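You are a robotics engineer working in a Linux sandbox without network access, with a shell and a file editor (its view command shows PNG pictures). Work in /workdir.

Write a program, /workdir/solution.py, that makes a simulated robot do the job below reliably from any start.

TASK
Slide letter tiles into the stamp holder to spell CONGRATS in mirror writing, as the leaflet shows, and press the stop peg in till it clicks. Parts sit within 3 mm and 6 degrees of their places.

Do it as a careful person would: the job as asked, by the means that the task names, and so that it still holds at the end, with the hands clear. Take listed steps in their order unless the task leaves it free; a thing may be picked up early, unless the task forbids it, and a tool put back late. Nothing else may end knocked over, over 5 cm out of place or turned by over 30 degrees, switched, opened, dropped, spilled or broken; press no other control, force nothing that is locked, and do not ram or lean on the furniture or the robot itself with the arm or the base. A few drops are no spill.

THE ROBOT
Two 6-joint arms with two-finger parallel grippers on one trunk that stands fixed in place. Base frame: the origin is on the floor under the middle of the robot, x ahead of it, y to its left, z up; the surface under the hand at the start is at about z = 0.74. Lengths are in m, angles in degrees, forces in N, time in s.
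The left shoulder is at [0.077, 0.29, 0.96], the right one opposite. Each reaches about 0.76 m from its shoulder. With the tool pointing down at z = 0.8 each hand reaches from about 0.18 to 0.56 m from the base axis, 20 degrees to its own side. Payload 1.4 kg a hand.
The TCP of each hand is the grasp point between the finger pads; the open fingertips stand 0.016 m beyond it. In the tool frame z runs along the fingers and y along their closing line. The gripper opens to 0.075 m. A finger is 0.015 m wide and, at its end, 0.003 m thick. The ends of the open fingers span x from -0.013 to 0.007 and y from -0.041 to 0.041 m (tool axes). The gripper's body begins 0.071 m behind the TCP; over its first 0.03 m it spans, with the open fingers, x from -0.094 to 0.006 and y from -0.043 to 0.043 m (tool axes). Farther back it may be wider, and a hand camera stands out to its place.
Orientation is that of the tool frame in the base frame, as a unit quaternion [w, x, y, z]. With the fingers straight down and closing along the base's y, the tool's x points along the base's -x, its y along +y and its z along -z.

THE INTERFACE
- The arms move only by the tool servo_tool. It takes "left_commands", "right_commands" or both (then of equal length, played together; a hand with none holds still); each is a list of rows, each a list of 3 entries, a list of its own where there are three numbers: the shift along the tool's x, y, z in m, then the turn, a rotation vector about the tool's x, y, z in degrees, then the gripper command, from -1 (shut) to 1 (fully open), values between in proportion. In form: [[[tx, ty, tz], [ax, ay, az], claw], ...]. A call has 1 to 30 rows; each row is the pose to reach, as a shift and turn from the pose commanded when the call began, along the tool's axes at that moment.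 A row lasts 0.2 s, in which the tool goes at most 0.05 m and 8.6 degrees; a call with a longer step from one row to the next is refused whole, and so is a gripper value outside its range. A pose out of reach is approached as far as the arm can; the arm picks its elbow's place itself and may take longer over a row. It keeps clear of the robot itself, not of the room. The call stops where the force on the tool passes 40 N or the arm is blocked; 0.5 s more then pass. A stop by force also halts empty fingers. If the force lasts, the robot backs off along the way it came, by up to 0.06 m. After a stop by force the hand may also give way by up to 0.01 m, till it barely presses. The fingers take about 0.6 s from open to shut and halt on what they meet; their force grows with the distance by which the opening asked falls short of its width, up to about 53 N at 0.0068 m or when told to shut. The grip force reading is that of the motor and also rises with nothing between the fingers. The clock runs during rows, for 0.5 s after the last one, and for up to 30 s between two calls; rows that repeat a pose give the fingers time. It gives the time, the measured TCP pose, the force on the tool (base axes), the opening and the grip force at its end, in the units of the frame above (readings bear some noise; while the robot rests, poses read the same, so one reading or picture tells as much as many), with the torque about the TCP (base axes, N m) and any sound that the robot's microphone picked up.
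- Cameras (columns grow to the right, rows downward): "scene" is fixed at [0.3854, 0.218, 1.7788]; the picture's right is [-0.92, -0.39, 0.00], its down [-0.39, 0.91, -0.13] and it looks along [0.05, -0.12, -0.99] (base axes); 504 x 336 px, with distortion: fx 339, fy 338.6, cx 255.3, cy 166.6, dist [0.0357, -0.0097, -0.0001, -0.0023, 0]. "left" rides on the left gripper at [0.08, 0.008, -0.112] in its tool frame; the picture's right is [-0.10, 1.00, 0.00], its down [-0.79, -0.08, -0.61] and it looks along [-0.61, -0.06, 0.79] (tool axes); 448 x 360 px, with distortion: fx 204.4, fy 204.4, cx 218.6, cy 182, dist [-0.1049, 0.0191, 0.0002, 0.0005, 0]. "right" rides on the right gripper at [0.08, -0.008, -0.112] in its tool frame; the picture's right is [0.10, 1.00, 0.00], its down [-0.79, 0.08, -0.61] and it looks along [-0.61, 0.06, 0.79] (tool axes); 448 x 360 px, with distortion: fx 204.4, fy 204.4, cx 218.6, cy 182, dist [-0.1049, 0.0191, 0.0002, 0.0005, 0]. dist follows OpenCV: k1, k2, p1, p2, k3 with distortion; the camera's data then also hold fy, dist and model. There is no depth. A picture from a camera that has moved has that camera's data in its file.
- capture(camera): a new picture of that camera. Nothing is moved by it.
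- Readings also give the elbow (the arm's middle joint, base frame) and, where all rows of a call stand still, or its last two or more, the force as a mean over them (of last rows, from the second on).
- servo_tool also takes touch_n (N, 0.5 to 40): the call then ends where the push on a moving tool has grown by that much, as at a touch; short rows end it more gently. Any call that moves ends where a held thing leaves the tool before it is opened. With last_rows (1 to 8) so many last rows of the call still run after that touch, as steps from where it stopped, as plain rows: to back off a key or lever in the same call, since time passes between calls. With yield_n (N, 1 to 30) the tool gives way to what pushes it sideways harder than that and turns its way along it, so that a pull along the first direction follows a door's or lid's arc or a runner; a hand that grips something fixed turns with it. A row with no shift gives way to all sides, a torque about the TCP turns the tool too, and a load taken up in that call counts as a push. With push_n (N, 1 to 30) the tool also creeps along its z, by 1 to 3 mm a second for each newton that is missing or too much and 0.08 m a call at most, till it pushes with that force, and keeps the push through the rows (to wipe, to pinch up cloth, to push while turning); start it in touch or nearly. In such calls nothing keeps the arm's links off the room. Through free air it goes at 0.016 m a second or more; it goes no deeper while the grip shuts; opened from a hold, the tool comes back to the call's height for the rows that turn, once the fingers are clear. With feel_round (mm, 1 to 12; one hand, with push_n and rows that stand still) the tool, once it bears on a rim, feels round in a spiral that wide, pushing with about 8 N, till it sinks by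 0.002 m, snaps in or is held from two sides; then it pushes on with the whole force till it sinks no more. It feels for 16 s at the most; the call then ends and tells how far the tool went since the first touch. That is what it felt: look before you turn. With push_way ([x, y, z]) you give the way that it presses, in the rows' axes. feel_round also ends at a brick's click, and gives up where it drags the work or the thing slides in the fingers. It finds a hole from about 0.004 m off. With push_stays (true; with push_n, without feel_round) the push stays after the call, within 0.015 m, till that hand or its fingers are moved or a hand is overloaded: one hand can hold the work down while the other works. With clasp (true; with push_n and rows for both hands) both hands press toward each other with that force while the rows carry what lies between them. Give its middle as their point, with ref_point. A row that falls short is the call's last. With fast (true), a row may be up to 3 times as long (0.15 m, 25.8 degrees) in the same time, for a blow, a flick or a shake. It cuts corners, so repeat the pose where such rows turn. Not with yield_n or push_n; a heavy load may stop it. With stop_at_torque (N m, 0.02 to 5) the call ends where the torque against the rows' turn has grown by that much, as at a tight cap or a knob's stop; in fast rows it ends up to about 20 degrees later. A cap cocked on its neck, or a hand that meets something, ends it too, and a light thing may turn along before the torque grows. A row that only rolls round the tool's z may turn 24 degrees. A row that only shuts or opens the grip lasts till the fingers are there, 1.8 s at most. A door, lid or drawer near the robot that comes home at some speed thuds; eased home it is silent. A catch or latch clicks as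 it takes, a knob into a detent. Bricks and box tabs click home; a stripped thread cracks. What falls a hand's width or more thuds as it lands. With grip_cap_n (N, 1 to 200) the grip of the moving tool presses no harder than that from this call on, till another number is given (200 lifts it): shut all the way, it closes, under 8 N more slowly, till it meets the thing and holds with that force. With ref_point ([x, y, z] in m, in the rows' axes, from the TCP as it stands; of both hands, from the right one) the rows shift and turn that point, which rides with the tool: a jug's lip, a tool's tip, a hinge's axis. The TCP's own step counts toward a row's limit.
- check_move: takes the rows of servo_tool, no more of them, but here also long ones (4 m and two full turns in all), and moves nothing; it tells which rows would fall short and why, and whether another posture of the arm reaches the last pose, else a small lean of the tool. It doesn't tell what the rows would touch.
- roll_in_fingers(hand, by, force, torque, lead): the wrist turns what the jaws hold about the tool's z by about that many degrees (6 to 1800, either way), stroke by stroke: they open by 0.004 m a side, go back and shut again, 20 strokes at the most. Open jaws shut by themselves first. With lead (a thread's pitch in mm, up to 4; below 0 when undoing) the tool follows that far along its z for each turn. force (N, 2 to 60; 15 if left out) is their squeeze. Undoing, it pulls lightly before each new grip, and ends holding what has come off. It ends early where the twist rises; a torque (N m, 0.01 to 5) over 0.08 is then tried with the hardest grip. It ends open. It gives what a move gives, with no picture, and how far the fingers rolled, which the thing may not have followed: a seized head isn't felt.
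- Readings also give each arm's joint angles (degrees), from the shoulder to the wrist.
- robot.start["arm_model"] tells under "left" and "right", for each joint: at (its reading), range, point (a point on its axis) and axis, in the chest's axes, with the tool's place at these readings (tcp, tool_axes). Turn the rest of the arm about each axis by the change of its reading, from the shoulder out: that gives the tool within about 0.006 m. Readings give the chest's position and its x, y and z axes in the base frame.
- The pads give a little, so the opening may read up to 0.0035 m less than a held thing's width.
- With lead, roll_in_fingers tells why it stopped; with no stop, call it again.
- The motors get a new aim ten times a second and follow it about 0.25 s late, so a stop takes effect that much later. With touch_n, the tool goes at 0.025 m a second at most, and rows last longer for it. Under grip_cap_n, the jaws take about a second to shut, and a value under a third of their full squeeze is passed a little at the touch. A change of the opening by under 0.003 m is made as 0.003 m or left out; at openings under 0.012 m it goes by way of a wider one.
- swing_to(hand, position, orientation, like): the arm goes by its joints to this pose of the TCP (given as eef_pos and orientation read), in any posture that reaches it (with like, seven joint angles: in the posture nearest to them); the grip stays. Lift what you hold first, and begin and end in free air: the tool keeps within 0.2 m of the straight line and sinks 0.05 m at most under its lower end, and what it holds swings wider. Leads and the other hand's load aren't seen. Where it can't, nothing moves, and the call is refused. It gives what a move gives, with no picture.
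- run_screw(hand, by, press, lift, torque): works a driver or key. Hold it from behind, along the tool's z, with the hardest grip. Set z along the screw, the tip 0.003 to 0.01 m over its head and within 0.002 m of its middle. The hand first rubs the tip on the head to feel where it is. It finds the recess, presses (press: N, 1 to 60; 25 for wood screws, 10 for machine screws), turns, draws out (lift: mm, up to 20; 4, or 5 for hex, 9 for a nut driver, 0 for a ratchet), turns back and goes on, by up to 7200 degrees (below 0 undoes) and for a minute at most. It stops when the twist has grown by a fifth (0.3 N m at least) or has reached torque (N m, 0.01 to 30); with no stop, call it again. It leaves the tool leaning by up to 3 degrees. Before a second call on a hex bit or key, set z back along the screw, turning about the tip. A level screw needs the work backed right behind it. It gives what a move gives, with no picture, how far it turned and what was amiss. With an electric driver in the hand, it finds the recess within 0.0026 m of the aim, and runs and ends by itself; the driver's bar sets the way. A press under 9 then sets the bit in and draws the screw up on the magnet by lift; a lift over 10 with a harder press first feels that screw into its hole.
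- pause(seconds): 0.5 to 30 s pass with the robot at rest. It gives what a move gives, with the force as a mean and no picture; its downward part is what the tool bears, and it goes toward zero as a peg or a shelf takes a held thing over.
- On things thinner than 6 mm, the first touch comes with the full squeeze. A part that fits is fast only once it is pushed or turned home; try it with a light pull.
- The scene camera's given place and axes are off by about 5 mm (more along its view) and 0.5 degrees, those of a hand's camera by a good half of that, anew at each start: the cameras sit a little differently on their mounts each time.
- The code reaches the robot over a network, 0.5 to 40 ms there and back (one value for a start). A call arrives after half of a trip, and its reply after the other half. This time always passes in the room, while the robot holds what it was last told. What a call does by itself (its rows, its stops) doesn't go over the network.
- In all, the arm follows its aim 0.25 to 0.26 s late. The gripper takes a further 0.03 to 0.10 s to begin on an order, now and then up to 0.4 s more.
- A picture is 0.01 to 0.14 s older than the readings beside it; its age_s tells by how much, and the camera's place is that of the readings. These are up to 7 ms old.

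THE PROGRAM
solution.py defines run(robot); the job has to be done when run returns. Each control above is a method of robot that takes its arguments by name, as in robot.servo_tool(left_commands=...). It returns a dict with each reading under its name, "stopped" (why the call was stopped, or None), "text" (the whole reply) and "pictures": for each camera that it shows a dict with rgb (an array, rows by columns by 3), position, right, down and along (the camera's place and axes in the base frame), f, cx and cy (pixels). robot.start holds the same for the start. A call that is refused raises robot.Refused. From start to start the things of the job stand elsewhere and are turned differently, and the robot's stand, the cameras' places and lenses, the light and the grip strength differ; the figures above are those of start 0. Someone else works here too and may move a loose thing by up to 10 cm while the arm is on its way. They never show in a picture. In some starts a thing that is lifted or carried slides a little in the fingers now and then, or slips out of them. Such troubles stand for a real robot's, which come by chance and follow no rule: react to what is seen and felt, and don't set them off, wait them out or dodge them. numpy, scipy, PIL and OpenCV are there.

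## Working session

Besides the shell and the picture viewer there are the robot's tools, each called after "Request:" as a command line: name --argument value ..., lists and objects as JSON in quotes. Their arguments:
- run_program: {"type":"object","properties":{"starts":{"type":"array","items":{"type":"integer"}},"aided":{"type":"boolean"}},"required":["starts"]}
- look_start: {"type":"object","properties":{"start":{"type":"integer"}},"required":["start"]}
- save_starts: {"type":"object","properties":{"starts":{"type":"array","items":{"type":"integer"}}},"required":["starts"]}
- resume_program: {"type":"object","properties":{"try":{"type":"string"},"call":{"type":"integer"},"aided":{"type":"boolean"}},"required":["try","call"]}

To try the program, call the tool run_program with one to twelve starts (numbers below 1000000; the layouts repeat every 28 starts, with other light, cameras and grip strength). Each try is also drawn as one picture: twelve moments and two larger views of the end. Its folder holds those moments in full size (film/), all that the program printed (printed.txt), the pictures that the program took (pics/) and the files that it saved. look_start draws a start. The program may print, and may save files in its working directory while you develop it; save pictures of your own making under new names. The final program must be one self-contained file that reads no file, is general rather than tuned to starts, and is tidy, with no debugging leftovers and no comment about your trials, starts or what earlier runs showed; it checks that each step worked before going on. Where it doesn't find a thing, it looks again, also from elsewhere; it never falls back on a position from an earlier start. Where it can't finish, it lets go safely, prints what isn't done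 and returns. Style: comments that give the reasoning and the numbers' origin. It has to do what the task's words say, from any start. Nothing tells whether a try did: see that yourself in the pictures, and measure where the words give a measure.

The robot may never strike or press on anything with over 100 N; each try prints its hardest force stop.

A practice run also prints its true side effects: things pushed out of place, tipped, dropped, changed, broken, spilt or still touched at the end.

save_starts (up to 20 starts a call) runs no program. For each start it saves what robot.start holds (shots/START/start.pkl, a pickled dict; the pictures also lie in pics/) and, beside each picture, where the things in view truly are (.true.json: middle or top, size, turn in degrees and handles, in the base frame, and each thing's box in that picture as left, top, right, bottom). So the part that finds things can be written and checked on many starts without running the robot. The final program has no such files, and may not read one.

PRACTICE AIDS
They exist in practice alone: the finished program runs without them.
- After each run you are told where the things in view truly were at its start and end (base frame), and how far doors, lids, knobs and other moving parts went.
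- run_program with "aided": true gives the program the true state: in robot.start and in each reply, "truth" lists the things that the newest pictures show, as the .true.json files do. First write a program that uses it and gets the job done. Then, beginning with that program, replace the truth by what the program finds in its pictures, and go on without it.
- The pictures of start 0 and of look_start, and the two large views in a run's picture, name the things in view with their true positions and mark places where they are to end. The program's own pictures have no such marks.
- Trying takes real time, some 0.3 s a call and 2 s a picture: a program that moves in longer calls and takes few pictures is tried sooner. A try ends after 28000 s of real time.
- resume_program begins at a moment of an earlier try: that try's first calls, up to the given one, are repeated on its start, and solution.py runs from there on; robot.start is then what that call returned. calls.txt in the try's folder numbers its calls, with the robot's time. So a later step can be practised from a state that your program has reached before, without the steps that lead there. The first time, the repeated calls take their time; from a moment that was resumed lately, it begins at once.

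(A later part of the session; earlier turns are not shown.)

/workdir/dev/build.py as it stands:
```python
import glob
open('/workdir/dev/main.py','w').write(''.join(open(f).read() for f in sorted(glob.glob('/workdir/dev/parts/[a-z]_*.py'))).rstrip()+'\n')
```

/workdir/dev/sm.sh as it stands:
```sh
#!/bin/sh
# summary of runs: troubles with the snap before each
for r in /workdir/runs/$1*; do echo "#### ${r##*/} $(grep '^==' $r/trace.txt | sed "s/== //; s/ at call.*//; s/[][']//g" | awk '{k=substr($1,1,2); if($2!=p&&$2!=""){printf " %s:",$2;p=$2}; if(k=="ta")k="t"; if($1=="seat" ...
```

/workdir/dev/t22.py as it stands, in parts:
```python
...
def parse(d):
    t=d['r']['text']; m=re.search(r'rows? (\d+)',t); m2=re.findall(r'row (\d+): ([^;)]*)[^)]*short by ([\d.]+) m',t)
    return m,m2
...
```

View /workdir/dev/m.png

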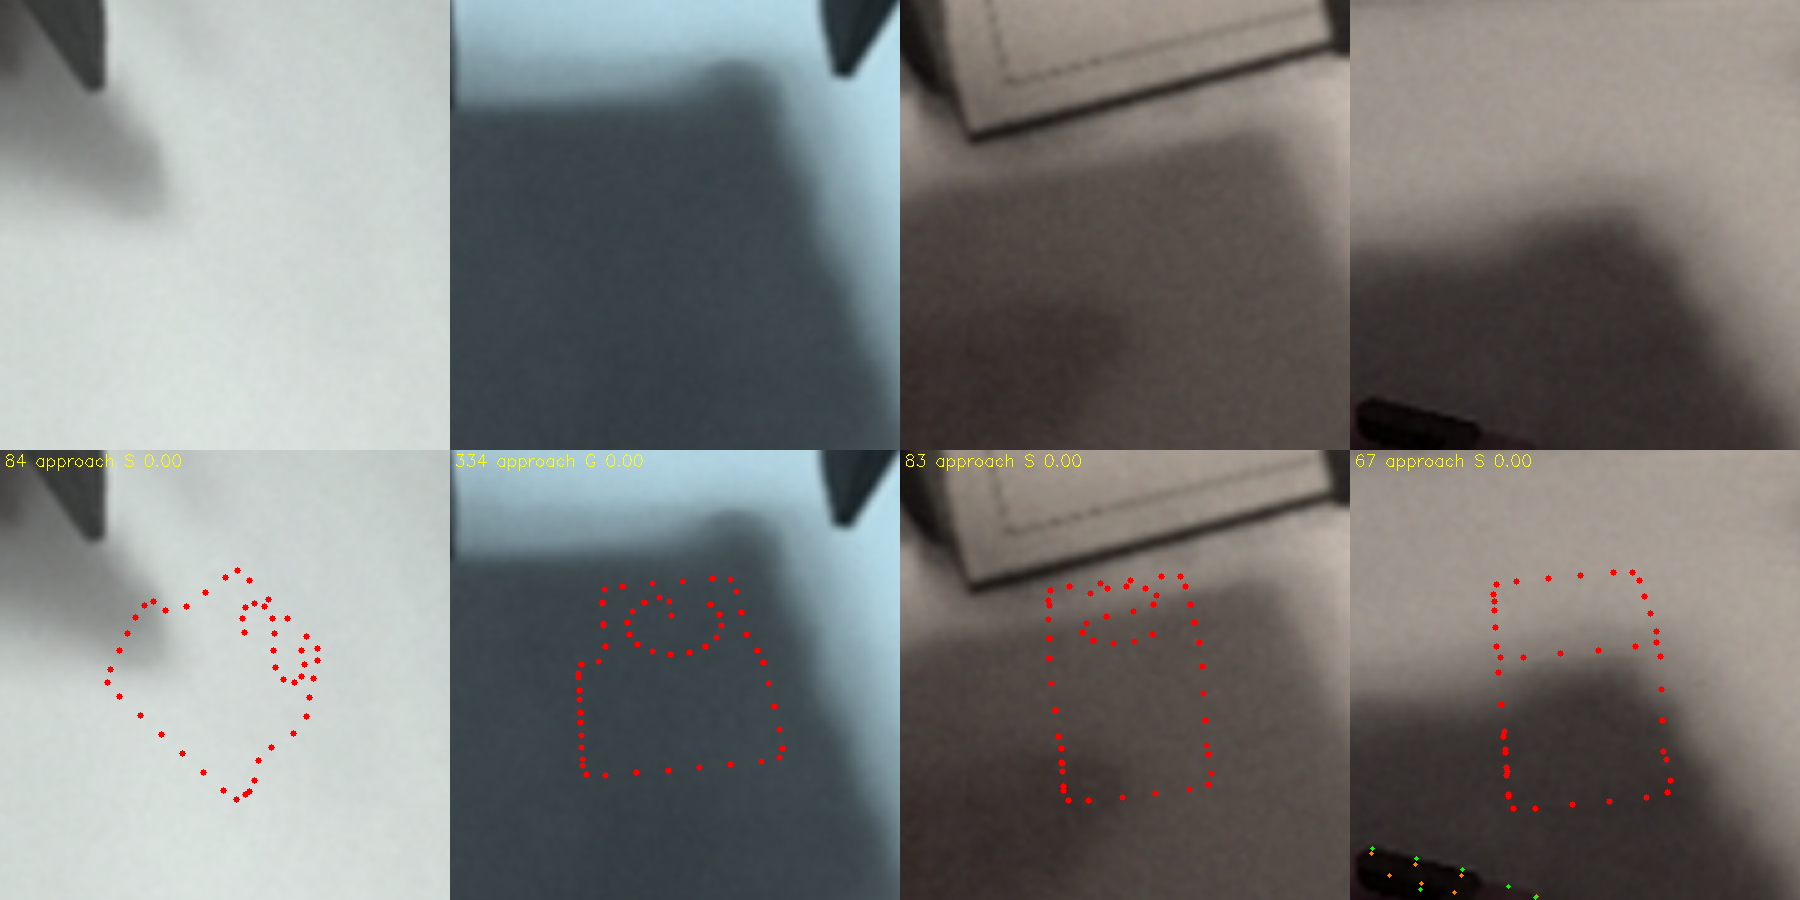

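Request:
run_program --starts '[224,225,227,228,229,230,231,232,234,235,236,237]'

```text
start 224: the program ran to its end; ended at 971 s after 599 calls; force stops 0; side effects: none; picture: runs/045_start224/film.png
truly, at the start (base frame, m): stamp holder middle [0.432, 0.091, 0.751], turned 32.0 degrees; letter s tile middle [0.624, 0.032, 0.752], turned -102.0 degrees; letter t tile middle [0.496, -0.103, 0.752], turned -137.0 degrees; letter a tile middle [0.438, -0.083, 0.752], turned -20.0 degrees; letter r tile middle [0.571, 0.216, 0.752], turned -128.0 degrees; letter g tile middle [0.471, -0.026, 0.752], turned 163.0 degrees; letter n tile middle [0.303, -0.156, 0.752], turned 180.0 degrees; letter o tile middle [0.692, 0.064, 0.752], turned 55.0 degrees; letter c tile middle [0.553, -0.087, 0.752], turned -36.0 degrees; teal stop peg middle [0.283, -0.232, 0.761], turned 175.0 degrees; letter y tile middle [0.368, -0.205, 0.752], turned -119.0 degrees; peg block middle [0.283, -0.232, 0.747], turned -95.0 degrees; red velvet bar middle [0.152, -0.4, 0.753], turned -126.0 degrees; letter e tile middle [0.552, 0.078, 0.752], turned -144.0 degrees; stamp leaflet middle [0.717, -0.166, 0.873], turned -134.0 degrees
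truly, at the end (base frame, m): stamp holder middle [0.432, 0.091, 0.751], turned 32.0 degrees; letter s tile middle [0.355, 0.044, 0.766], turned -148.0 degrees; letter t tile middle [0.374, 0.055, 0.766], turned 32.0 degrees; letter a tile middle [0.392, 0.067, 0.766], turned 32.0 degrees; letter r tile middle [0.411, 0.078, 0.766], turned 32.0 degrees; letter g tile middle [0.429, 0.09, 0.766], turned 32.0 degrees; letter n tile middle [0.448, 0.101, 0.766], turned -148.0 degrees; letter o tile middle [0.466, 0.112, 0.766], turned -148.0 degrees; letter c tile middle [0.485, 0.124, 0.766], turned 32.0 degrees; teal stop peg middle [0.505, 0.137, 0.761], turned -65.0 degrees; peg block middle [0.283, -0.232, 0.747], turned -95.0 degrees; red velvet bar middle [0.152, -0.4, 0.753], turned -126.0 degrees; letter y tile middle [0.368, -0.205, 0.752], turned -119.0 degrees
truly, parts that move: pink box inner wall turns from 90 (shut) to 0 (open) degrees: -0 at the start, -0 to -0 on the way, -0 at the end; pink box wall top turns from 90 (shut) to 0 (open) degrees: -0 at the start, -0 to -0 on the way, -0 at the end
the way to T has changed

start 225: the program ran to its end; ended at 862 s after 514 calls; force stops 0; side effects: none; picture: runs/045_start225/film.png
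truly, at the start (base frame, m): stamp holder middle [0.38, -0.078, 0.751], turned -137.0 degrees; letter s tile middle [0.554, -0.036, 0.752], turned -119.0 degrees; letter t tile middle [0.291, 0.021, 0.752], turned 179.0 degrees; letter a tile middle [0.339, 0.056, 0.752], turned 118.0 degrees; letter r tile middle [0.604, 0.027, 0.752], turned -130.0 degrees; letter g tile middle [0.529, 0.126, 0.752], turned 11.0 degrees; letter n tile middle [0.462, -0.111, 0.752], turned -164.0 degrees; letter o tile middle [0.213, -0.142, 0.752], turned 65.0 degrees; letter c tile middle [0.41, 0.062, 0.752], turned 165.0 degrees; teal stop peg middle [0.23, -0.263, 0.761], turned 147.0 degrees; letter y tile middle [0.332, -0.24, 0.752], turned -119.0 degrees; peg block middle [0.23, -0.263, 0.747], turned -123.0 degrees; stamp leaflet middle [0.545, -0.334, 0.873], turned -127.0 degrees; letter e tile middle [0.516, 0.042, 0.752], turned -144.0 degrees
truly, at the end (base frame, m): stamp holder middle [0.38, -0.078, 0.751], turned -137.0 degrees; letter s tile middle [0.445, -0.017, 0.766], turned -137.0 degrees; letter t tile middle [0.43, -0.032, 0.766], turned -137.0 degrees; letter a tile middle [0.414, -0.047, 0.766], turned -137.0 degrees; letter r tile middle [0.398, -0.062, 0.766], turned -137.0 degrees; letter g tile middle [0.382, -0.076, 0.766], turned -137.0 degrees; letter n tile middle [0.366, -0.091, 0.766], turned 43.0 degrees; letter o tile middle [0.35, -0.106, 0.766], turned 43.0 degrees; letter c tile middle [0.334, -0.121, 0.766], turned -137.0 degrees; teal stop peg middle [0.316, -0.138, 0.761], turned 160.0 degrees; stamp leaflet middle [0.545, -0.334, 0.873], turned -127.0 degrees; letter y tile middle [0.332, -0.24, 0.752], turned -119.0 degrees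; peg block middle [0.231, -0.262, 0.747], turned -123.0 degrees

start 227: the program ran to its end; ended at 1037 s after 598 calls; force stops 0; side effects: none; picture: runs/045_start227/film.png
truly, at the start (base frame, m): stamp holder middle [0.473, -0.127, 0.751], turned 51.0 degrees; letter s tile middle [0.69, -0.146, 0.752], turned -156.0 degrees; letter t tile middle [0.373, -0.078, 0.752], turned -6.0 degrees; letter a tile middle [0.541, 0.014, 0.752], turned 24.0 degrees; letter r tile middle [0.423, -0.027, 0.752], turned -123.0 degrees; letter g tile middle [0.312, -0.309, 0.752], turned -59.0 degrees; letter n tile middle [0.524, -0.185, 0.752], turned -173.0 degrees; letter o tile middle [0.585, -0.211, 0.752], turned -53.0 degrees; letter c tile middle [0.458, 0.067, 0.752], turned -22.0 degrees; teal stop peg middle [0.34, -0.226, 0.761], turned 153.0 degrees; peg block middle [0.34, -0.226, 0.747], turned -117.0 degrees; letter y tile middle [0.438, -0.276, 0.752], turned -119.0 degrees; lemon bar middle [0.159, -0.407, 0.753], turned -139.0 degrees; red velvet bar middle [0.223, -0.47, 0.753], turned -126.0 degrees; blondie middle [0.156, -0.53, 0.753], turned -143.0 degrees; letter e tile middle [0.622, 0.007, 0.752], turned -144.0 degrees
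truly, at the end (base frame, m): stamp holder middle [0.473, -0.127, 0.751], turned 51.0 degrees; letter s tile middle [0.416, -0.197, 0.766], turned -129.0 degrees; letter t tile middle [0.431, -0.18, 0.766], turned 51.0 degrees; letter a tile middle [0.444, -0.163, 0.766], turned 51.0 degrees; letter r tile middle [0.458, -0.146, 0.766], turned 51.0 degrees; letter g tile middle [0.472, -0.129, 0.766], turned 51.0 degrees; letter n tile middle [0.485, -0.112, 0.766], turned -129.0 degrees; letter o tile middle [0.499, -0.095, 0.766], turned 51.0 degrees; letter c tile middle [0.513, -0.078, 0.766], turned 51.0 degrees; teal stop peg middle [0.528, -0.059, 0.761], turned -113.0 degrees; peg block middle [0.339, -0.227, 0.747], turned -117.0 degrees; red velvet bar middle [0.223, -0.47, 0.753], turned -126.0 degrees; lemon bar middle [0.159, -0.407, 0.753], turned -139.0 degrees; letter y tile middle [0.438, -0.276, 0.752], turned -119.0 degrees; blondie middle [0.156, -0.53, 0.753], turned -143.0 degrees
truly, parts that move: pink box inner wall turns from 90 (shut) to 0 (open) degrees: -0 at the start, -0 to -0 on the way, -0 at the end

start 228: the program ran to its end; ended at 1064 s after 608 calls; force stops 0; side effects: none; picture: runs/045_start228/film.png
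truly, at the start (base frame, m): stamp holder middle [0.508, 0.036, 0.751], turned -139.0 degrees; letter s tile middle [0.692, 0.061, 0.752], turned -125.0 degrees; letter t tile middle [0.578, -0.095, 0.752], turned 7.0 degrees; letter a tile middle [0.621, -0.009, 0.752], turned 113.0 degrees; letter r tile middle [0.519, 0.143, 0.752], turned -43.0 degrees; letter g tile middle [0.633, 0.193, 0.752], turned 26.0 degrees; letter n tile middle [0.432, -0.102, 0.752], turned -170.0 degrees; letter o tile middle [0.565, 0.188, 0.752], turned 45.0 degrees; letter c tile middle [0.375, 0.036, 0.752], turned -69.0 degrees; teal stop peg middle [0.328, -0.024, 0.761], turned 154.0 degrees; peg block middle [0.328, -0.024, 0.747], turned -116.0 degrees; letter y tile middle [0.474, -0.17, 0.752], turned -119.0 degrees; lemon bar middle [0.194, -0.301, 0.753], turned -139.0 degrees; red velvet bar middle [0.258, -0.364, 0.753], turned -126.0 degrees; blondie middle [0.191, -0.424, 0.753], turned -143.0 degrees; stamp leaflet middle [0.701, -0.29, 0.873], turned -147.0 degrees
truly, at the end (base frame, m): stamp holder middle [0.508, 0.036, 0.751], turned -139.0 degrees; letter s tile middle [0.576, 0.095, 0.766], turned -139.0 degrees; letter t tile middle [0.56, 0.081, 0.766], turned -139.0 degrees; letter a tile middle [0.543, 0.067, 0.766], turned -139.0 degrees; letter r tile middle [0.527, 0.053, 0.766], turned -139.0 degrees; letter g tile middle [0.51, 0.039, 0.766], turned -139.0 degrees; letter n tile middle [0.493, 0.024, 0.766], turned -139.0 degrees; letter o tile middle [0.477, 0.01, 0.766], turned 41.0 degrees; letter c tile middle [0.46, -0.004, 0.766], turned -139.0 degrees; teal stop peg middle [0.442, -0.02, 0.761], turned 149.0 degrees; red velvet bar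 middle [0.258, -0.364, 0.753], turned -126.0 degrees; lemon bar middle [0.194, -0.301, 0.753], turned -139.0 degrees; blondie middle [0.191, -0.424, 0.753], turned -143.0 degrees; letter y tile middle [0.474, -0.17, 0.752], turned -119.0 degrees
the way to N has changed

start 229: the program ran to its end; ended at 1031 s after 611 calls; force stops 0; side effects: none; picture: runs/045_start229/film.png
truly, at the start (base frame, m): stamp holder middle [0.525, 0.104, 0.751], turned -132.0 degrees; letter s tile middle [0.666, 0.038, 0.752], turned -162.0 degrees; letter t tile middle [0.495, -0.081, 0.752], turned -121.0 degrees; letter a tile middle [0.404, -0.052, 0.752], turned 9.0 degrees; letter r tile middle [0.289, -0.045, 0.752], turned 159.0 degrees; letter g tile middle [0.338, -0.16, 0.752], turned 20.0 degrees; letter n tile middle [0.581, -0.107, 0.752], turned -173.0 degrees; letter o tile middle [0.608, -0.025, 0.752], turned -88.0 degrees; letter c tile middle [0.369, -0.113, 0.752], turned 65.0 degrees; teal stop peg middle [0.247, -0.174, 0.761], turned 125.0 degrees; peg block middle [0.247, -0.174, 0.747], turned -145.0 degrees; letter y tile middle [0.438, -0.205, 0.752], turned -119.0 degrees; lemon bar middle [0.159, -0.336, 0.753], turned -139.0 degrees; red velvet bar middle [0.223, -0.4, 0.753], turned -126.0 degrees; letter e tile middle [0.622, 0.078, 0.752], turned -144.0 degrees
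truly, at the end (base frame, m): stamp holder middle [0.525, 0.104, 0.751], turned -132.0 degrees; letter s tile middle [0.585, 0.171, 0.766], turned -132.0 degrees; letter t tile middle [0.57, 0.155, 0.766], turned -132.0 degrees; letter a tile middle [0.556, 0.139, 0.766], turned -132.0 degrees; letter r tile middle [0.541, 0.122, 0.766], turned -132.0 degrees; letter g tile middle [0.526, 0.107, 0.766], turned -132.0 degrees; letter n tile middle [0.512, 0.09, 0.766], turned -132.0 degrees; letter o tile middle [0.497, 0.074, 0.766], turned -132.0 degrees; letter c tile middle [0.483, 0.058, 0.766], turned -132.0 degrees; teal stop peg middle [0.466, 0.04, 0.761], turned -36.0 degrees; red velvet bar middle [0.223, -0.4, 0.753], turned -126.0 degrees; lemon bar middle [0.159, -0.336, 0.753], turned -139.0 degrees; blondie middle [0.156, -0.46, 0.753], turned -143.0 degrees; peg block middle [0.247, -0.174, 0.747], turned -145.0 degrees; letter y tile middle [0.438, -0.205, 0.752], turned -119.0 degrees
truly, parts that move: pink box front wall turns from 90 (shut) to 0 (open) degrees: -0 at the start, -0 to -0 on the way, -0 at the end

start 230: the program ran to its end; ended at 1102 s after 637 calls; force stops 0; side effects: none; picture: runs/045_start230/film.png
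truly, at the start (base frame, m): stamp holder middle [0.525, 0.024, 0.751], turned 135.0 degrees; letter s tile middle [0.692, 0.139, 0.752], turned -130.0 degrees; letter t tile middle [0.485, 0.192, 0.752], turned -40.0 degrees; letter a tile middle [0.23, -0.117, 0.752], turned 121.0 degrees; letter r tile middle [0.612, 0.052, 0.752], turned 6.0 degrees; letter g tile middle [0.51, -0.157, 0.752], turned 33.0 degrees; letter n tile middle [0.332, 0.015, 0.752], turned -115.0 degrees; letter o tile middle [0.424, 0.168, 0.752], turned -13.0 degrees; letter c tile middle [0.587, 0.203, 0.752], turned -117.0 degrees; teal stop peg middle [0.31, -0.109, 0.761], turned 139.0 degrees; red velvet bar middle [0.223, -0.329, 0.753], turned -126.0 degrees; blondie middle [0.156, -0.389, 0.753], turned -143.0 degrees; lemon bar middle [0.159, -0.265, 0.753], turned -139.0 degrees; letter e tile middle [0.622, 0.148, 0.752], turned -144.0 degrees; pink box front wall middle [0.01, -0.471, 0.741], turned to -0.0 degrees (shut 90.0, open 0.0); peg block middle [0.31, -0.109, 0.747], turned -131.0 degrees
truly, at the end (base frame, m): stamp holder middle [0.525, 0.024, 0.751], turned 135.0 degrees; letter s tile middle [0.589, -0.04, 0.766], turned -45.0 degrees; letter t tile middle [0.574, -0.024, 0.766], turned 135.0 degrees; letter a tile middle [0.558, -0.009, 0.766], turned 135.0 degrees; letter r tile middle [0.543, 0.006, 0.766], turned 135.0 degrees; letter g tile middle [0.527, 0.021, 0.766], turned 135.0 degrees; letter n tile middle [0.512, 0.037, 0.766], turned -45.0 degrees; letter o tile middle [0.496, 0.052, 0.766], turned -45.0 degrees; letter c tile middle [0.48, 0.067, 0.766], turned 135.0 degrees; teal stop peg middle [0.463, 0.084, 0.761], turned -175.0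 degrees; red velvet bar middle [0.223, -0.329, 0.753], turned -126.0 degrees; blondie middle [0.156, -0.389, 0.753], turned -143.0 degrees; lemon bar middle [0.159, -0.265, 0.753], turned -139.0 degrees; peg block middle [0.311, -0.109, 0.747], turned -130.0 degrees; letter y tile middle [0.438, -0.134, 0.752], turned -119.0 degrees
truly, parts that move: pink box front wall turns from 90 (shut) to 0 (open) degrees: -0 at the start, -0 to -0 on the way, -0 at the end

start 231: the program ran to its end; ended at 1245 s after 709 calls; force stops 0; side effects: none; picture: runs/045_start231/film.png
truly, at the start (base frame, m): stamp holder middle [0.627, 0.096, 0.751], turned -31.0 degrees; letter s tile middle [0.464, -0.039, 0.752], turned -97.0 degrees; letter t tile middle [0.271, -0.117, 0.752], turned -110.0 degrees; letter a tile middle [0.533, -0.014, 0.752], turned -72.0 degrees; letter r tile middle [0.227, -0.025, 0.752], turned 124.0 degrees; letter g tile middle [0.395, 0.113, 0.752], turned -82.0 degrees; letter n tile middle [0.382, -0.114, 0.752], turned -140.0 degrees; letter o tile middle [0.39, -0.213, 0.752], turned 130.0 degrees; letter c tile middle [0.283, -0.054, 0.752], turned -84.0 degrees; teal stop peg middle [0.278, -0.275, 0.761], turned 145.0 degrees; letter y tile middle [0.332, -0.24, 0.752], turned -119.0 degrees; peg block middle [0.278, -0.275, 0.747], turned -125.0 degrees; letter e tile middle [0.516, 0.042, 0.752], turned -144.0 degrees; stamp leaflet middle [0.678, -0.24, 0.873], turned -143.0 degrees
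truly, at the end (base frame, m): stamp holder middle [0.63, 0.091, 0.751], turned -31.0 degrees; letter s tile middle [0.555, 0.136, 0.766], turned -31.0 degrees; letter t tile middle [0.574, 0.125, 0.766], turned -31.0 degrees; letter a tile middle [0.593, 0.114, 0.766], turned -31.0 degrees; letter r tile middle [0.611, 0.103, 0.766], turned -31.0 degrees; letter g tile middle [0.63, 0.092, 0.766], turned -31.0 degrees; letter n tile middle [0.649, 0.08, 0.766], turned -31.0 degrees; letter o tile middle [0.667, 0.069, 0.766], turned 149.0 degrees; letter c tile middle [0.686, 0.058, 0.766], turned -31.0 degrees; teal stop peg middle [0.705, 0.046, 0.761], turned -156.0 degrees; peg block middle [0.278, -0.275, 0.747], turned -125.0 degrees; letter y tile middle [0.332, -0.24, 0.752], turned -119.0 degrees
truly, parts that move: pink box inner wall turns from 90 (shut) to 0 (open) degrees: -0 at the start, -0 to -0 on the way, -0 at the end

start 232: the program ran to its end; ended at 1006 s after 565 calls; force stops 0; side effects: none; picture: runs/045_start232/film.png
truly, at the start (base frame, m): stamp holder middle [0.431, 0.024, 0.751], turned 159.0 degrees; letter s tile middle [0.572, -0.061, 0.752], turned -135.0 degrees; letter t tile middle [0.344, -0.12, 0.752], turned 137.0 degrees; letter a tile middle [0.409, -0.11, 0.752], turned 58.0 degrees; letter r tile middle [0.492, -0.136, 0.752], turned -55.0 degrees; letter g tile middle [0.176, -0.238, 0.752], turned -37.0 degrees; letter n tile middle [0.249, -0.291, 0.752], turned 56.0 degrees; letter o tile middle [0.608, 0.007, 0.752], turned -119.0 degrees; letter c tile middle [0.606, 0.14, 0.752], turned 45.0 degrees; teal stop peg middle [0.24, -0.086, 0.761], turned 117.0 degrees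; letter y tile middle [0.368, -0.205, 0.752], turned -119.0 degrees; peg block middle [0.24, -0.086, 0.747], turned -153.0 degrees; stamp leaflet middle [0.608, -0.233, 0.873], turned -133.0 degrees; red velvet bar middle [0.152, -0.4, 0.753], turned -126.0 degrees; letter e tile middle [0.552, 0.078, 0.752], turned -144.0 degrees
truly, at the end (base frame, m): stamp holder middle [0.431, 0.024, 0.751], turned 159.0 degrees; letter s tile middle [0.515, -0.008, 0.766], turned 159.0 degrees; letter t tile middle [0.495, 0.0, 0.766], turned 159.0 degrees; letter a tile middle [0.475, 0.007, 0.766], turned 159.0 degrees; letter r tile middle [0.454, 0.015, 0.766], turned 159.0 degrees; letter g tile middle [0.434, 0.023, 0.766], turned 159.0 degrees; letter n tile middle [0.414, 0.031, 0.766], turned -21.0 degrees; letter o tile middle [0.393, 0.039, 0.766], turned 159.0 degrees; letter c tile middle [0.373, 0.047, 0.766], turned 159.0 degrees; teal stop peg middle [0.35, 0.055, 0.761], turned 125.0 degrees; letter y tile middle [0.368, -0.205, 0.752], turned -119.0 degrees; stamp leaflet middle [0.608, -0.233, 0.873], turned -133.0 degrees

start 234: the program ran to its end; ended at 984 s after 596 calls; force stops 0; side effects: none; picture: runs/045_start234/film.png
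truly, at the start (base frame, m): stamp holder middle [0.395, -0.086, 0.751], turned -33.0 degrees; letter s tile middle [0.649, -0.035, 0.752], turned -110.0 degrees; letter t tile middle [0.445, 0.041, 0.752], turned -128.0 degrees; letter a tile middle [0.337, -0.2, 0.752], turned -155.0 degrees; letter r tile middle [0.705, 0.097, 0.752], turned -4.0 degrees; letter g tile middle [0.499, 0.081, 0.752], turned -179.0 degrees; letter n tile middle [0.525, -0.227, 0.752], turned -79.0 degrees; letter o tile middle [0.26, -0.113, 0.752], turned 146.0 degrees; letter c tile middle [0.554, -0.178, 0.752], turned -102.0 degrees; teal stop peg middle [0.25, -0.245, 0.761], turned 127.0 degrees; letter y tile middle [0.403, -0.24, 0.752], turned -119.0 degrees; peg block middle [0.25, -0.245, 0.747], turned -143.0 degrees; red velvet bar middle [0.187, -0.435, 0.753], turned -126.0 degrees; letter e tile middle [0.587, 0.042, 0.752], turned -144.0 degrees; stamp leaflet middle [0.667, -0.304, 0.873], turned -132.0 degrees; blondie middle [0.12, -0.495, 0.753], turned -143.0 degrees
truly, at the end (base frame, m): stamp holder middle [0.395, -0.086, 0.751], turned -33.0 degrees; letter s tile middle [0.319, -0.037, 0.766], turned 147.0 degrees; letter t tile middle [0.338, -0.049, 0.766], turned -33.0 degrees; letter a tile middle [0.356, -0.061, 0.766], turned -33.0 degrees; letter r tile middle [0.374, -0.073, 0.766], turned -33.0 degrees; letter g tile middle [0.393, -0.084, 0.766], turned -33.0 degrees; letter n tile middle [0.411, -0.096, 0.766], turned -33.0 degrees; letter o tile middle [0.429, -0.108, 0.766], turned 147.0 degrees; letter c tile middle [0.448, -0.12, 0.766], turned -33.0 degrees; teal stop peg middle [0.468, -0.133, 0.761], turned 81.0 degrees; peg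 block middle [0.252, -0.244, 0.747], turned -143.0 degrees; red velvet bar middle [0.187, -0.435, 0.753], turned -126.0 degrees; letter y tile middle [0.403, -0.24, 0.752], turned -119.0 degrees; blondie middle [0.12, -0.495, 0.753], turned -143.0 degrees
truly, parts that move: pink box inner wall turns from 90 (shut) to 0 (open) degrees: -0 at the start, -0 to -0 on the way, -0 at the end; pink box wall top turns from 90 (shut) to 0 (open) degrees: -0 at the start, -0 to -0 on the way, -0 at the end

start 235: the program ran to its end; ended at 921 s after 570 calls; force stops 0; side effects: none; picture: runs/045_start235/film.png
truly, at the start (base frame, m): stamp holder middle [0.465, 0.056, 0.751], turned 44.0 degrees; letter s tile middle [0.715, 0.059, 0.752], turned -139.0 degrees; letter t tile middle [0.339, -0.165, 0.752], turned 14.0 degrees; letter a tile middle [0.354, -0.052, 0.752], turned 102.0 degrees; letter r tile middle [0.509, 0.189, 0.752], turned 120.0 degrees; letter g tile middle [0.565, 0.022, 0.752], turned 103.0 degrees; letter n tile middle [0.489, -0.1, 0.752], turned -140.0 degrees; letter o tile middle [0.531, -0.051, 0.752], turned -86.0 degrees; letter c tile middle [0.435, 0.181, 0.752], turned 132.0 degrees; teal stop peg middle [0.262, -0.08, 0.761], turned 142.0 degrees; peg block middle [0.262, -0.08, 0.747], turned -128.0 degrees; letter y tile middle [0.438, -0.134, 0.752], turned -119.0 degrees; lemon bar middle [0.159, -0.265, 0.753], turned -139.0 degrees; red velvet bar middle [0.223, -0.329, 0.753], turned -126.0 degrees; letter e tile middle [0.622, 0.148, 0.752], turned -144.0 degrees
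truly, at the end (base frame, m): stamp holder middle [0.465, 0.056, 0.751], turned 44.0 degrees; letter s tile middle [0.4, -0.007, 0.766], turned -136.0 degrees; letter t tile middle [0.416, 0.008, 0.766], turned 44.0 degrees; letter a tile middle [0.431, 0.023, 0.766], turned 44.0 degrees; letter r tile middle [0.447, 0.038, 0.766], turned 44.0 degrees; letter g tile middle [0.463, 0.054, 0.766], turned 44.0 degrees; letter n tile middle [0.478, 0.069, 0.766], turned -136.0 degrees; letter o tile middle [0.494, 0.084, 0.766], turned 44.0 degrees; letter c tile middle [0.51, 0.099, 0.766], turned 44.0 degrees; teal stop peg middle [0.527, 0.116, 0.761], turned -83.0 degrees; red velvet bar middle [0.223, -0.329, 0.753], turned -126.0 degrees
truly, parts that move: pink box front wall turns from 90 (shut) to 0 (open) degrees: -0 at the start, -0 to -0 on the way, -0 at the end; pink box inner wall turns from 90 (shut) to 0 (open) degrees: -0 at the start, -0 to -0 on the way, -0 at the end
S is not where it should be

start 236: the program ran to its end; ended at 922 s after 559 calls; force stops 0; side effects: none; picture: runs/045_start236/film.png
truly, at the start (base frame, m): stamp holder middle [0.328, 0.013, 0.751], turned -148.0 degrees; letter s tile middle [0.572, -0.009, 0.752], turned -150.0 degrees; letter t tile middle [0.37, -0.079, 0.752], turned 179.0 degrees; letter a tile middle [0.206, -0.076, 0.752], turned 8.0 degrees; letter r tile middle [0.469, -0.235, 0.752], turned 68.0 degrees; letter g tile middle [0.49, -0.084, 0.752], turned 104.0 degrees; letter n tile middle [0.44, -0.141, 0.752], turned -129.0 degrees; letter o tile middle [0.524, -0.202, 0.752], turned 51.0 degrees; letter c tile middle [0.447, 0.176, 0.752], turned 38.0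 degrees; teal stop peg middle [0.188, -0.203, 0.761], turned 169.0 degrees; letter y tile middle [0.332, -0.24, 0.752], turned -119.0 degrees; peg block middle [0.188, -0.203, 0.747], turned -101.0 degrees; stamp leaflet middle [0.637, -0.297, 0.873], turned -132.0 degrees; letter e tile middle [0.516, 0.042, 0.752], turned -144.0 degrees; red velvet bar middle [0.117, -0.435, 0.753], turned -126.0 degrees
truly, at the end (base frame, m): stamp holder middle [0.328, 0.013, 0.751], turned -148.0 degrees; letter g tile middle [0.33, 0.014, 0.766], turned -148.0 degrees; letter n tile middle [0.312, 0.003, 0.766], turned -148.0 degrees; letter o tile middle [0.293, -0.009, 0.766], turned -148.0 degrees; letter c tile middle [0.275, -0.02, 0.766], turned -148.0 degrees; teal stop peg middle [0.255, -0.033, 0.762], turned -159.0 degrees; letter y tile middle [0.332, -0.24, 0.752], turned -119.0 degrees; peg block middle [0.189, -0.203, 0.747], turned -102.0 degrees; red velvet bar middle [0.117, -0.435, 0.753], turned -126.0 degrees
the left hand fell short

start 237: the program ran to its end; ended at 989 s after 590 calls; force stops 0; side effects: none; picture: runs/045_start237/film.png
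truly, at the start (base frame, m): stamp holder middle [0.4, -0.087, 0.751], turned -48.0 degrees; letter s tile middle [0.618, 0.083, 0.752], turned -124.0 degrees; letter t tile middle [0.564, -0.134, 0.752], turned 151.0 degrees; letter a tile middle [0.509, 0.056, 0.752], turned -139.0 degrees; letter r tile middle [0.646, 0.18, 0.752], turned 117.0 degrees; letter g tile middle [0.545, -0.001, 0.752], turned 63.0 degrees; letter n tile middle [0.492, -0.22, 0.752], turned 142.0 degrees; letter o tile middle [0.448, -0.041, 0.752], turned -145.0 degrees; letter c tile middle [0.445, 0.107, 0.752], turned -148.0 degrees; teal stop peg middle [0.263, -0.221, 0.761], turned 135.0 degrees; letter y tile middle [0.403, -0.24, 0.752], turned -119.0 degrees; peg block middle [0.263, -0.221, 0.747], turned -135.0 degrees; red velvet bar middle [0.187, -0.435, 0.753], turned -126.0 degrees; stamp leaflet middle [0.705, -0.287, 0.873], turned -117.0 degrees; blondie middle [0.12, -0.495, 0.753], turned -143.0 degrees; letter e tile middle [0.587, 0.042, 0.752], turned -144.0 degrees
truly, at the end (base frame, m): stamp holder middle [0.4, -0.087, 0.751], turned -48.0 degrees; letter s tile middle [0.34, -0.019, 0.766], turned 132.0 degrees; letter t tile middle [0.354, -0.036, 0.766], turned -48.0 degrees; letter a tile middle [0.369, -0.052, 0.766], turned -48.0 degrees; letter r tile middle [0.383, -0.068, 0.766], turned -48.0 degrees; letter g tile middle [0.398, -0.084, 0.766], turned -48.0 degrees; letter n tile middle [0.413, -0.1, 0.766], turned 132.0 degrees; letter o tile middle [0.427, -0.117, 0.766], turned 132.0 degrees; letter c tile middle [0.442, -0.133, 0.766], turned -48.0 degrees; teal stop peg middle [0.458, -0.151, 0.761], turned 27.0 degrees; peg block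 middle [0.263, -0.221, 0.747], turned -135.0 degrees; red velvet bar middle [0.187, -0.435, 0.753], turned -126.0 degrees; letter y tile middle [0.403, -0.24, 0.752], turned -119.0 degrees; blondie middle [0.12, -0.495, 0.753], turned -143.0 degrees
truly, parts that move: pink box inner wall turns from 90 (shut) to 0 (open) degrees: -0 at the start, -0 to -0 on the way, -0 at the end
```

```bash
cd /workdir; sh dev/sm.sh 045 | grep -v "heard: snap\|^end {}\|^cpu"
```

```text
#### 045_start224 su, S:t,s,st,t,s,p, T:t,re,t,s,p, A:t,s,p, R:t,s,st,t,s,p, G:t,s,p, N:t,s,p, O:t,s,st,t,s,p, C:t,s,p, peg:t,s,pr,
 150 approach r T w53.8 share 1.00 h 0.83 est [ 18.3 -162.6 0. -0. -0. -93.9]  << the way to T has changed
#### 045_start225 su, S:t,s,p, T:t,s,p, A:t,s,p, R:t,s,p, G:t,s,p, N:t,s,p, O:t,s,p, C:t,s,p, peg:t,s,pr,
#### 045_start227 su, S:se,t,s,p, T:t,s,p, A:t,s,p, R:t,s,p, G:t,s,p, N:t,s,p, O:t,s,p, C:t,s,p, peg:t,s,pr,
#### 045_start228 su, S:t,s,p, T:t,s,st,t,s,p, A:t,s,p, R:t,s,p, G:t,s,p, N:t,re,t,s,p, O:t,s,p, C:t,s,p, peg:t,s,pr,
 400 approach r N w54.2 share 0.92 h 0.90 est [217.1 38.1 0. 0. 0. 126.5]  << the way to N has changed
#### 045_start229 su, S:t,s,st,t,s,p, T:t,s,p, A:t,s,p, R:t,s,p, G:t,s,p, N:t,s,p, O:t,s,p, C:t,s,p, peg:t,s,pr,
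#### 045_start230 su, S:se,t,dr,se,t,s,p, T:t,s,p, A:t,s,p, R:t,s,st,t,s,p, G:t,s,p, N:t,s,p, O:t,s,p, C:t,s,p, peg:t,s,pr,
#### 045_start231 su,H, S:t,s,p, T:t,s,p, A:t,s,p, R:t,s,st,t,s,p, G:t,s,p, N:t,s,p, O:t,s,p, C:t,s,p, peg:t,s,pr,H,
#### 045_start232 su, S:t,s,p, T:t,s,p, A:t,s,p, R:t,s,p, G:t,dr,t,s,p, N:t,s,p, O:t,s,p, C:t,s,p, peg:t,s,pr,
#### 045_start234 su, S:se,t,s,st,t,s,p, T:t,s,p, A:t,s,p, R:t,s,p, G:t,s,st,t,s,p, N:t,s,p, O:t,s,p, C:t,s,p, peg:t,s,pr,
#### 045_start235 su, S:se,t,dr,re,se,t,s,p, T:t,s,p, A:t,s,p, R:t,s,p, G:t,s,p, N:t,s,p, O:t,s,p, C:t,s,p, peg:t,s,pr,
 78 approach l S w53.8 share 0.00 h -1.00 est [ 182.3 -171.6 0. 0. 0. -2.5]  << S ?
#### 045_start236 su, S:t,s,p,re,p, T:t,s,p, A:t,s,st,t,s,p, R:t,s,p, G:t,s,p, N:t,s,p, O:t,s,p, C:t,s,p, peg:t,s,pr,
  call 106 servo_tool ["left hand out of reach, approached as far as the arm can: row 3 (row 3: the arm would meet the robot's body; short by 0.004 m 
  call 110 servo_tool ["left hand out of reach, approached as far as the arm can: row 1 (row 1: the arm would meet the robot's body; short by 0.003 m 
 104 slide l S w54.1 share 0.95 h 0.80 est [104.6 1.2 14. 0. 0. 179.2]  << the left hand fell short
#### 045_start237 su, S:t,s,p, T:t,s,st,t,s,p, A:t,s,st,t,s,p, R:se,t,s,st,t,s,p, G:t,s,p, N:t,s,p, O:t,s,p, C:t,s,p, peg:t,s,pr,
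```

```bash
cd /workdir; python dev/build.py; cp dev/main.py solution.py; rm -f trace.txt; wc -l solution.py; awk 'length>100' solution.py | wc -l; python -m pyflakes solution.py 2>&1 | head; grep -n -i -E "open\(|trial|start [0-9]|run [0-9]|debug|imwrite|pickle|truth" solution.py | head -20; ls
```

```text
1925 solution.py
0
python3.13: No module named pyflakes
511:# from low down. To be found among many trial poses takes more than to be seen again.
dev
pics
runs
shots
solution.py
start0
```

```bash
cd /workdir; python - <<'E'
import ast,re
src=open('solution.py').read()
t=ast.parse(src)
names=[]
for n in ast.walk(t):
    if isinstance(n,(ast.FunctionDef,ast.ClassDef)): names.append(n.name)
for n in t.body:
    if isinstance(n,ast.Assign):
        for x in n.targets:
            for y in ast.walk(x):
                if isinstance(y,ast.Name): names.append(y.id)
    if isinstance(n,(ast.Import,ast.ImportFrom)):
        for a in n.names: names.append(a.asname or a.name)
for nm in sorted(set(names)):
    c=len(re.findall(r'\b'+re.escape(nm)+r'\b',src))
    if c<2: print('unused',nm)
# unused locals
for f in ast.walk(t):
    if isinstance(f,ast.FunctionDef):
        st={x.id for x in ast.walk(f) if isinstance(x,ast.Name) and isinstance(x.ctx,ast.Store)}
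        ld={x.id for x in ast.walk(f) if isinstance(x,ast.Name) and isinstance(x.ctx,ast.Load)}
        args={a.arg for a in f.args.args}
        u=(st|args)-ld-{'_','self'}
        if u: print(f.name,u)
E
sed -n 1,60p solution.py
```

```text
"""Set CONGRATS in mirror writing in the stamp holder and lock it with the stop peg.

The arms are soft and read their pose wrongly by degrees, while a tile fits the holder
with under 2 mm to spare. So one Kalman filter (World) learns the arms' errors and the
things' places together from the hand cameras, and every step is aimed, and afterwards
checked, by a picture.

Lengths are in mm and angles in degrees. The room frame is the base frame, but with
z counted from the table top.
"""
import contextlib
import itertools

import cv2
import numpy as np
from scipy import ndimage
from scipy.spatial import ConvexHull
from scipy.spatial.transform import Rotation

# ---------------------------------------------------------------------------- poses

X, Y, Z = np.eye(3)
TABLE = 740 * Z


def frame(position=(0, 0, 0), rotation=(0, 0, 0)):
    """4 x 4 poses from positions and rotation vectors; leading axes broadcast."""
    p, r = np.broadcast_arrays(np.asarray(position, float), np.asarray(rotation, float))
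    pose = np.zeros(p.shape[:-1] + (4, 4))
    turned = Rotation.from_rotvec(np.radians(r.reshape(-1, 3))).as_matrix()
    pose[..., :3, :3] = turned.reshape(p.shape + (3,))
    pose[..., :3, 3] = p
    pose[..., 3, 3] = 1
    return pose


def turn(axis, angle):
    return frame(rotation=np.multiply.outer(angle, axis))


def twist(pose):
    """The position and rotation vector of poses, as six numbers."""
    r = Rotation.from_matrix(pose[..., :3, :3].reshape(-1, 3, 3)).as_rotvec(degrees=True)
    return np.concatenate([pose[..., :3, 3], r.reshape(pose.shape[:-2] + (3,))], -1)


def apply(pose, points):
    """The points (n x 3) as each of the poses places them."""
    return points @ np.swapaxes(pose[..., :3, :3], -1, -2) + pose[..., None, :3, 3]


def heading(pose):
    return np.degrees(np.arctan2(pose[..., 1, 0], pose[..., 0, 0]))


def norm(v):
    return np.linalg.norm(v, axis=-1)


def unit(v):
```

```bash
cd /workdir; grep -n "trial" dev/parts/*.py; sed -i 's/among many trial poses/among many candidate poses/' dev/parts/*.py; python dev/build.py; cp dev/main.py solution.py; awk 'length>100' solution.py | wc -l; grep -n -B3 -A3 "candidate poses" solution.py; grep -n "print(" solution.py; tail -60 solution.py
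```

```text
dev/parts/d_world.py:17:# from low down. To be found among many trial poses takes more than to be seen again.
0
508-# A joint stops this far short of its command (measured on slow steps).
509-FRICTION = np.array([0.3, 1.4, 1.1, 0.75, 0.75, 0.9])
510-# Where a thing truly is, 0.7 or more of its edges are found, or 0.55 in deep shadow or
511:# from low down. To be found among many candidate poses takes more than to be seen again.
512-SEEN, FOUND = 0.5, 0.58
513-
514-
1899:                print(trouble)
1909:            print("Not put in:", ", ".join(name for name in parts if name not in self.done))
1911:            print("The holder is loaded, but not back where it stood")
    def clicked(self):
        return any(arm.clicked for arm in self.arms.values())

    def advance(self, name):
        """Take the next step towards having a thing in its place."""
        carrier = self.world.carrier(name)
        if self.upset:
            self.recover()
        elif self.holder_lost:
            self.survey()
        elif name == "holder":
            self.restore()
        elif carrier in SIDE:
            self.seat(name)
        elif self.draws:
            self.make_handy()
        elif carrier is None:
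            self.search(name)
        elif carrier == "holder" and name == "peg" and self.clicked():
            self.done.add(name)
        elif carrier == "room" or name in ("peg", self.jammed):
            self.jammed = None
            self.take(name)
        else:
            self.slide(name)

    def finish(self, name):
        """Work on a thing till it is in its place, or till eight steps have failed."""
        self.plan.doubt = 0
        for _ in range(40):
            try:
                self.advance(name)
            except Trouble as trouble:
                print(trouble)
                self.plan.doubt, self.upset = self.plan.doubt + 0.5, True
            if name in self.done or self.plan.doubt >= 4:
                break
        return name in self.done

    def run(self):
        """Go through the leaflet's steps. However they end, empty the hands and fold them away."""
        parts = [*WORD, "peg"]
        if not all(self.finish(name) for name in parts):
            print("Not put in:", ", ".join(name for name in parts if name not in self.done))
        elif not self.finish("holder"):
            print("The holder is loaded, but not back where it stood")
        if self.upset:
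            with contextlib.suppress(Trouble):
                self.recover()
        for hand in SIDE:
            with contextlib.suppress(Trouble):
                if self.world.held(hand):
                    self.put_back(self.use(hand), self.world.held(hand))
        for arm in self.arms.values():
            with contextlib.suppress(Trouble):
                self.park(arm)


def run(robot):
    Job(robot).run()
```

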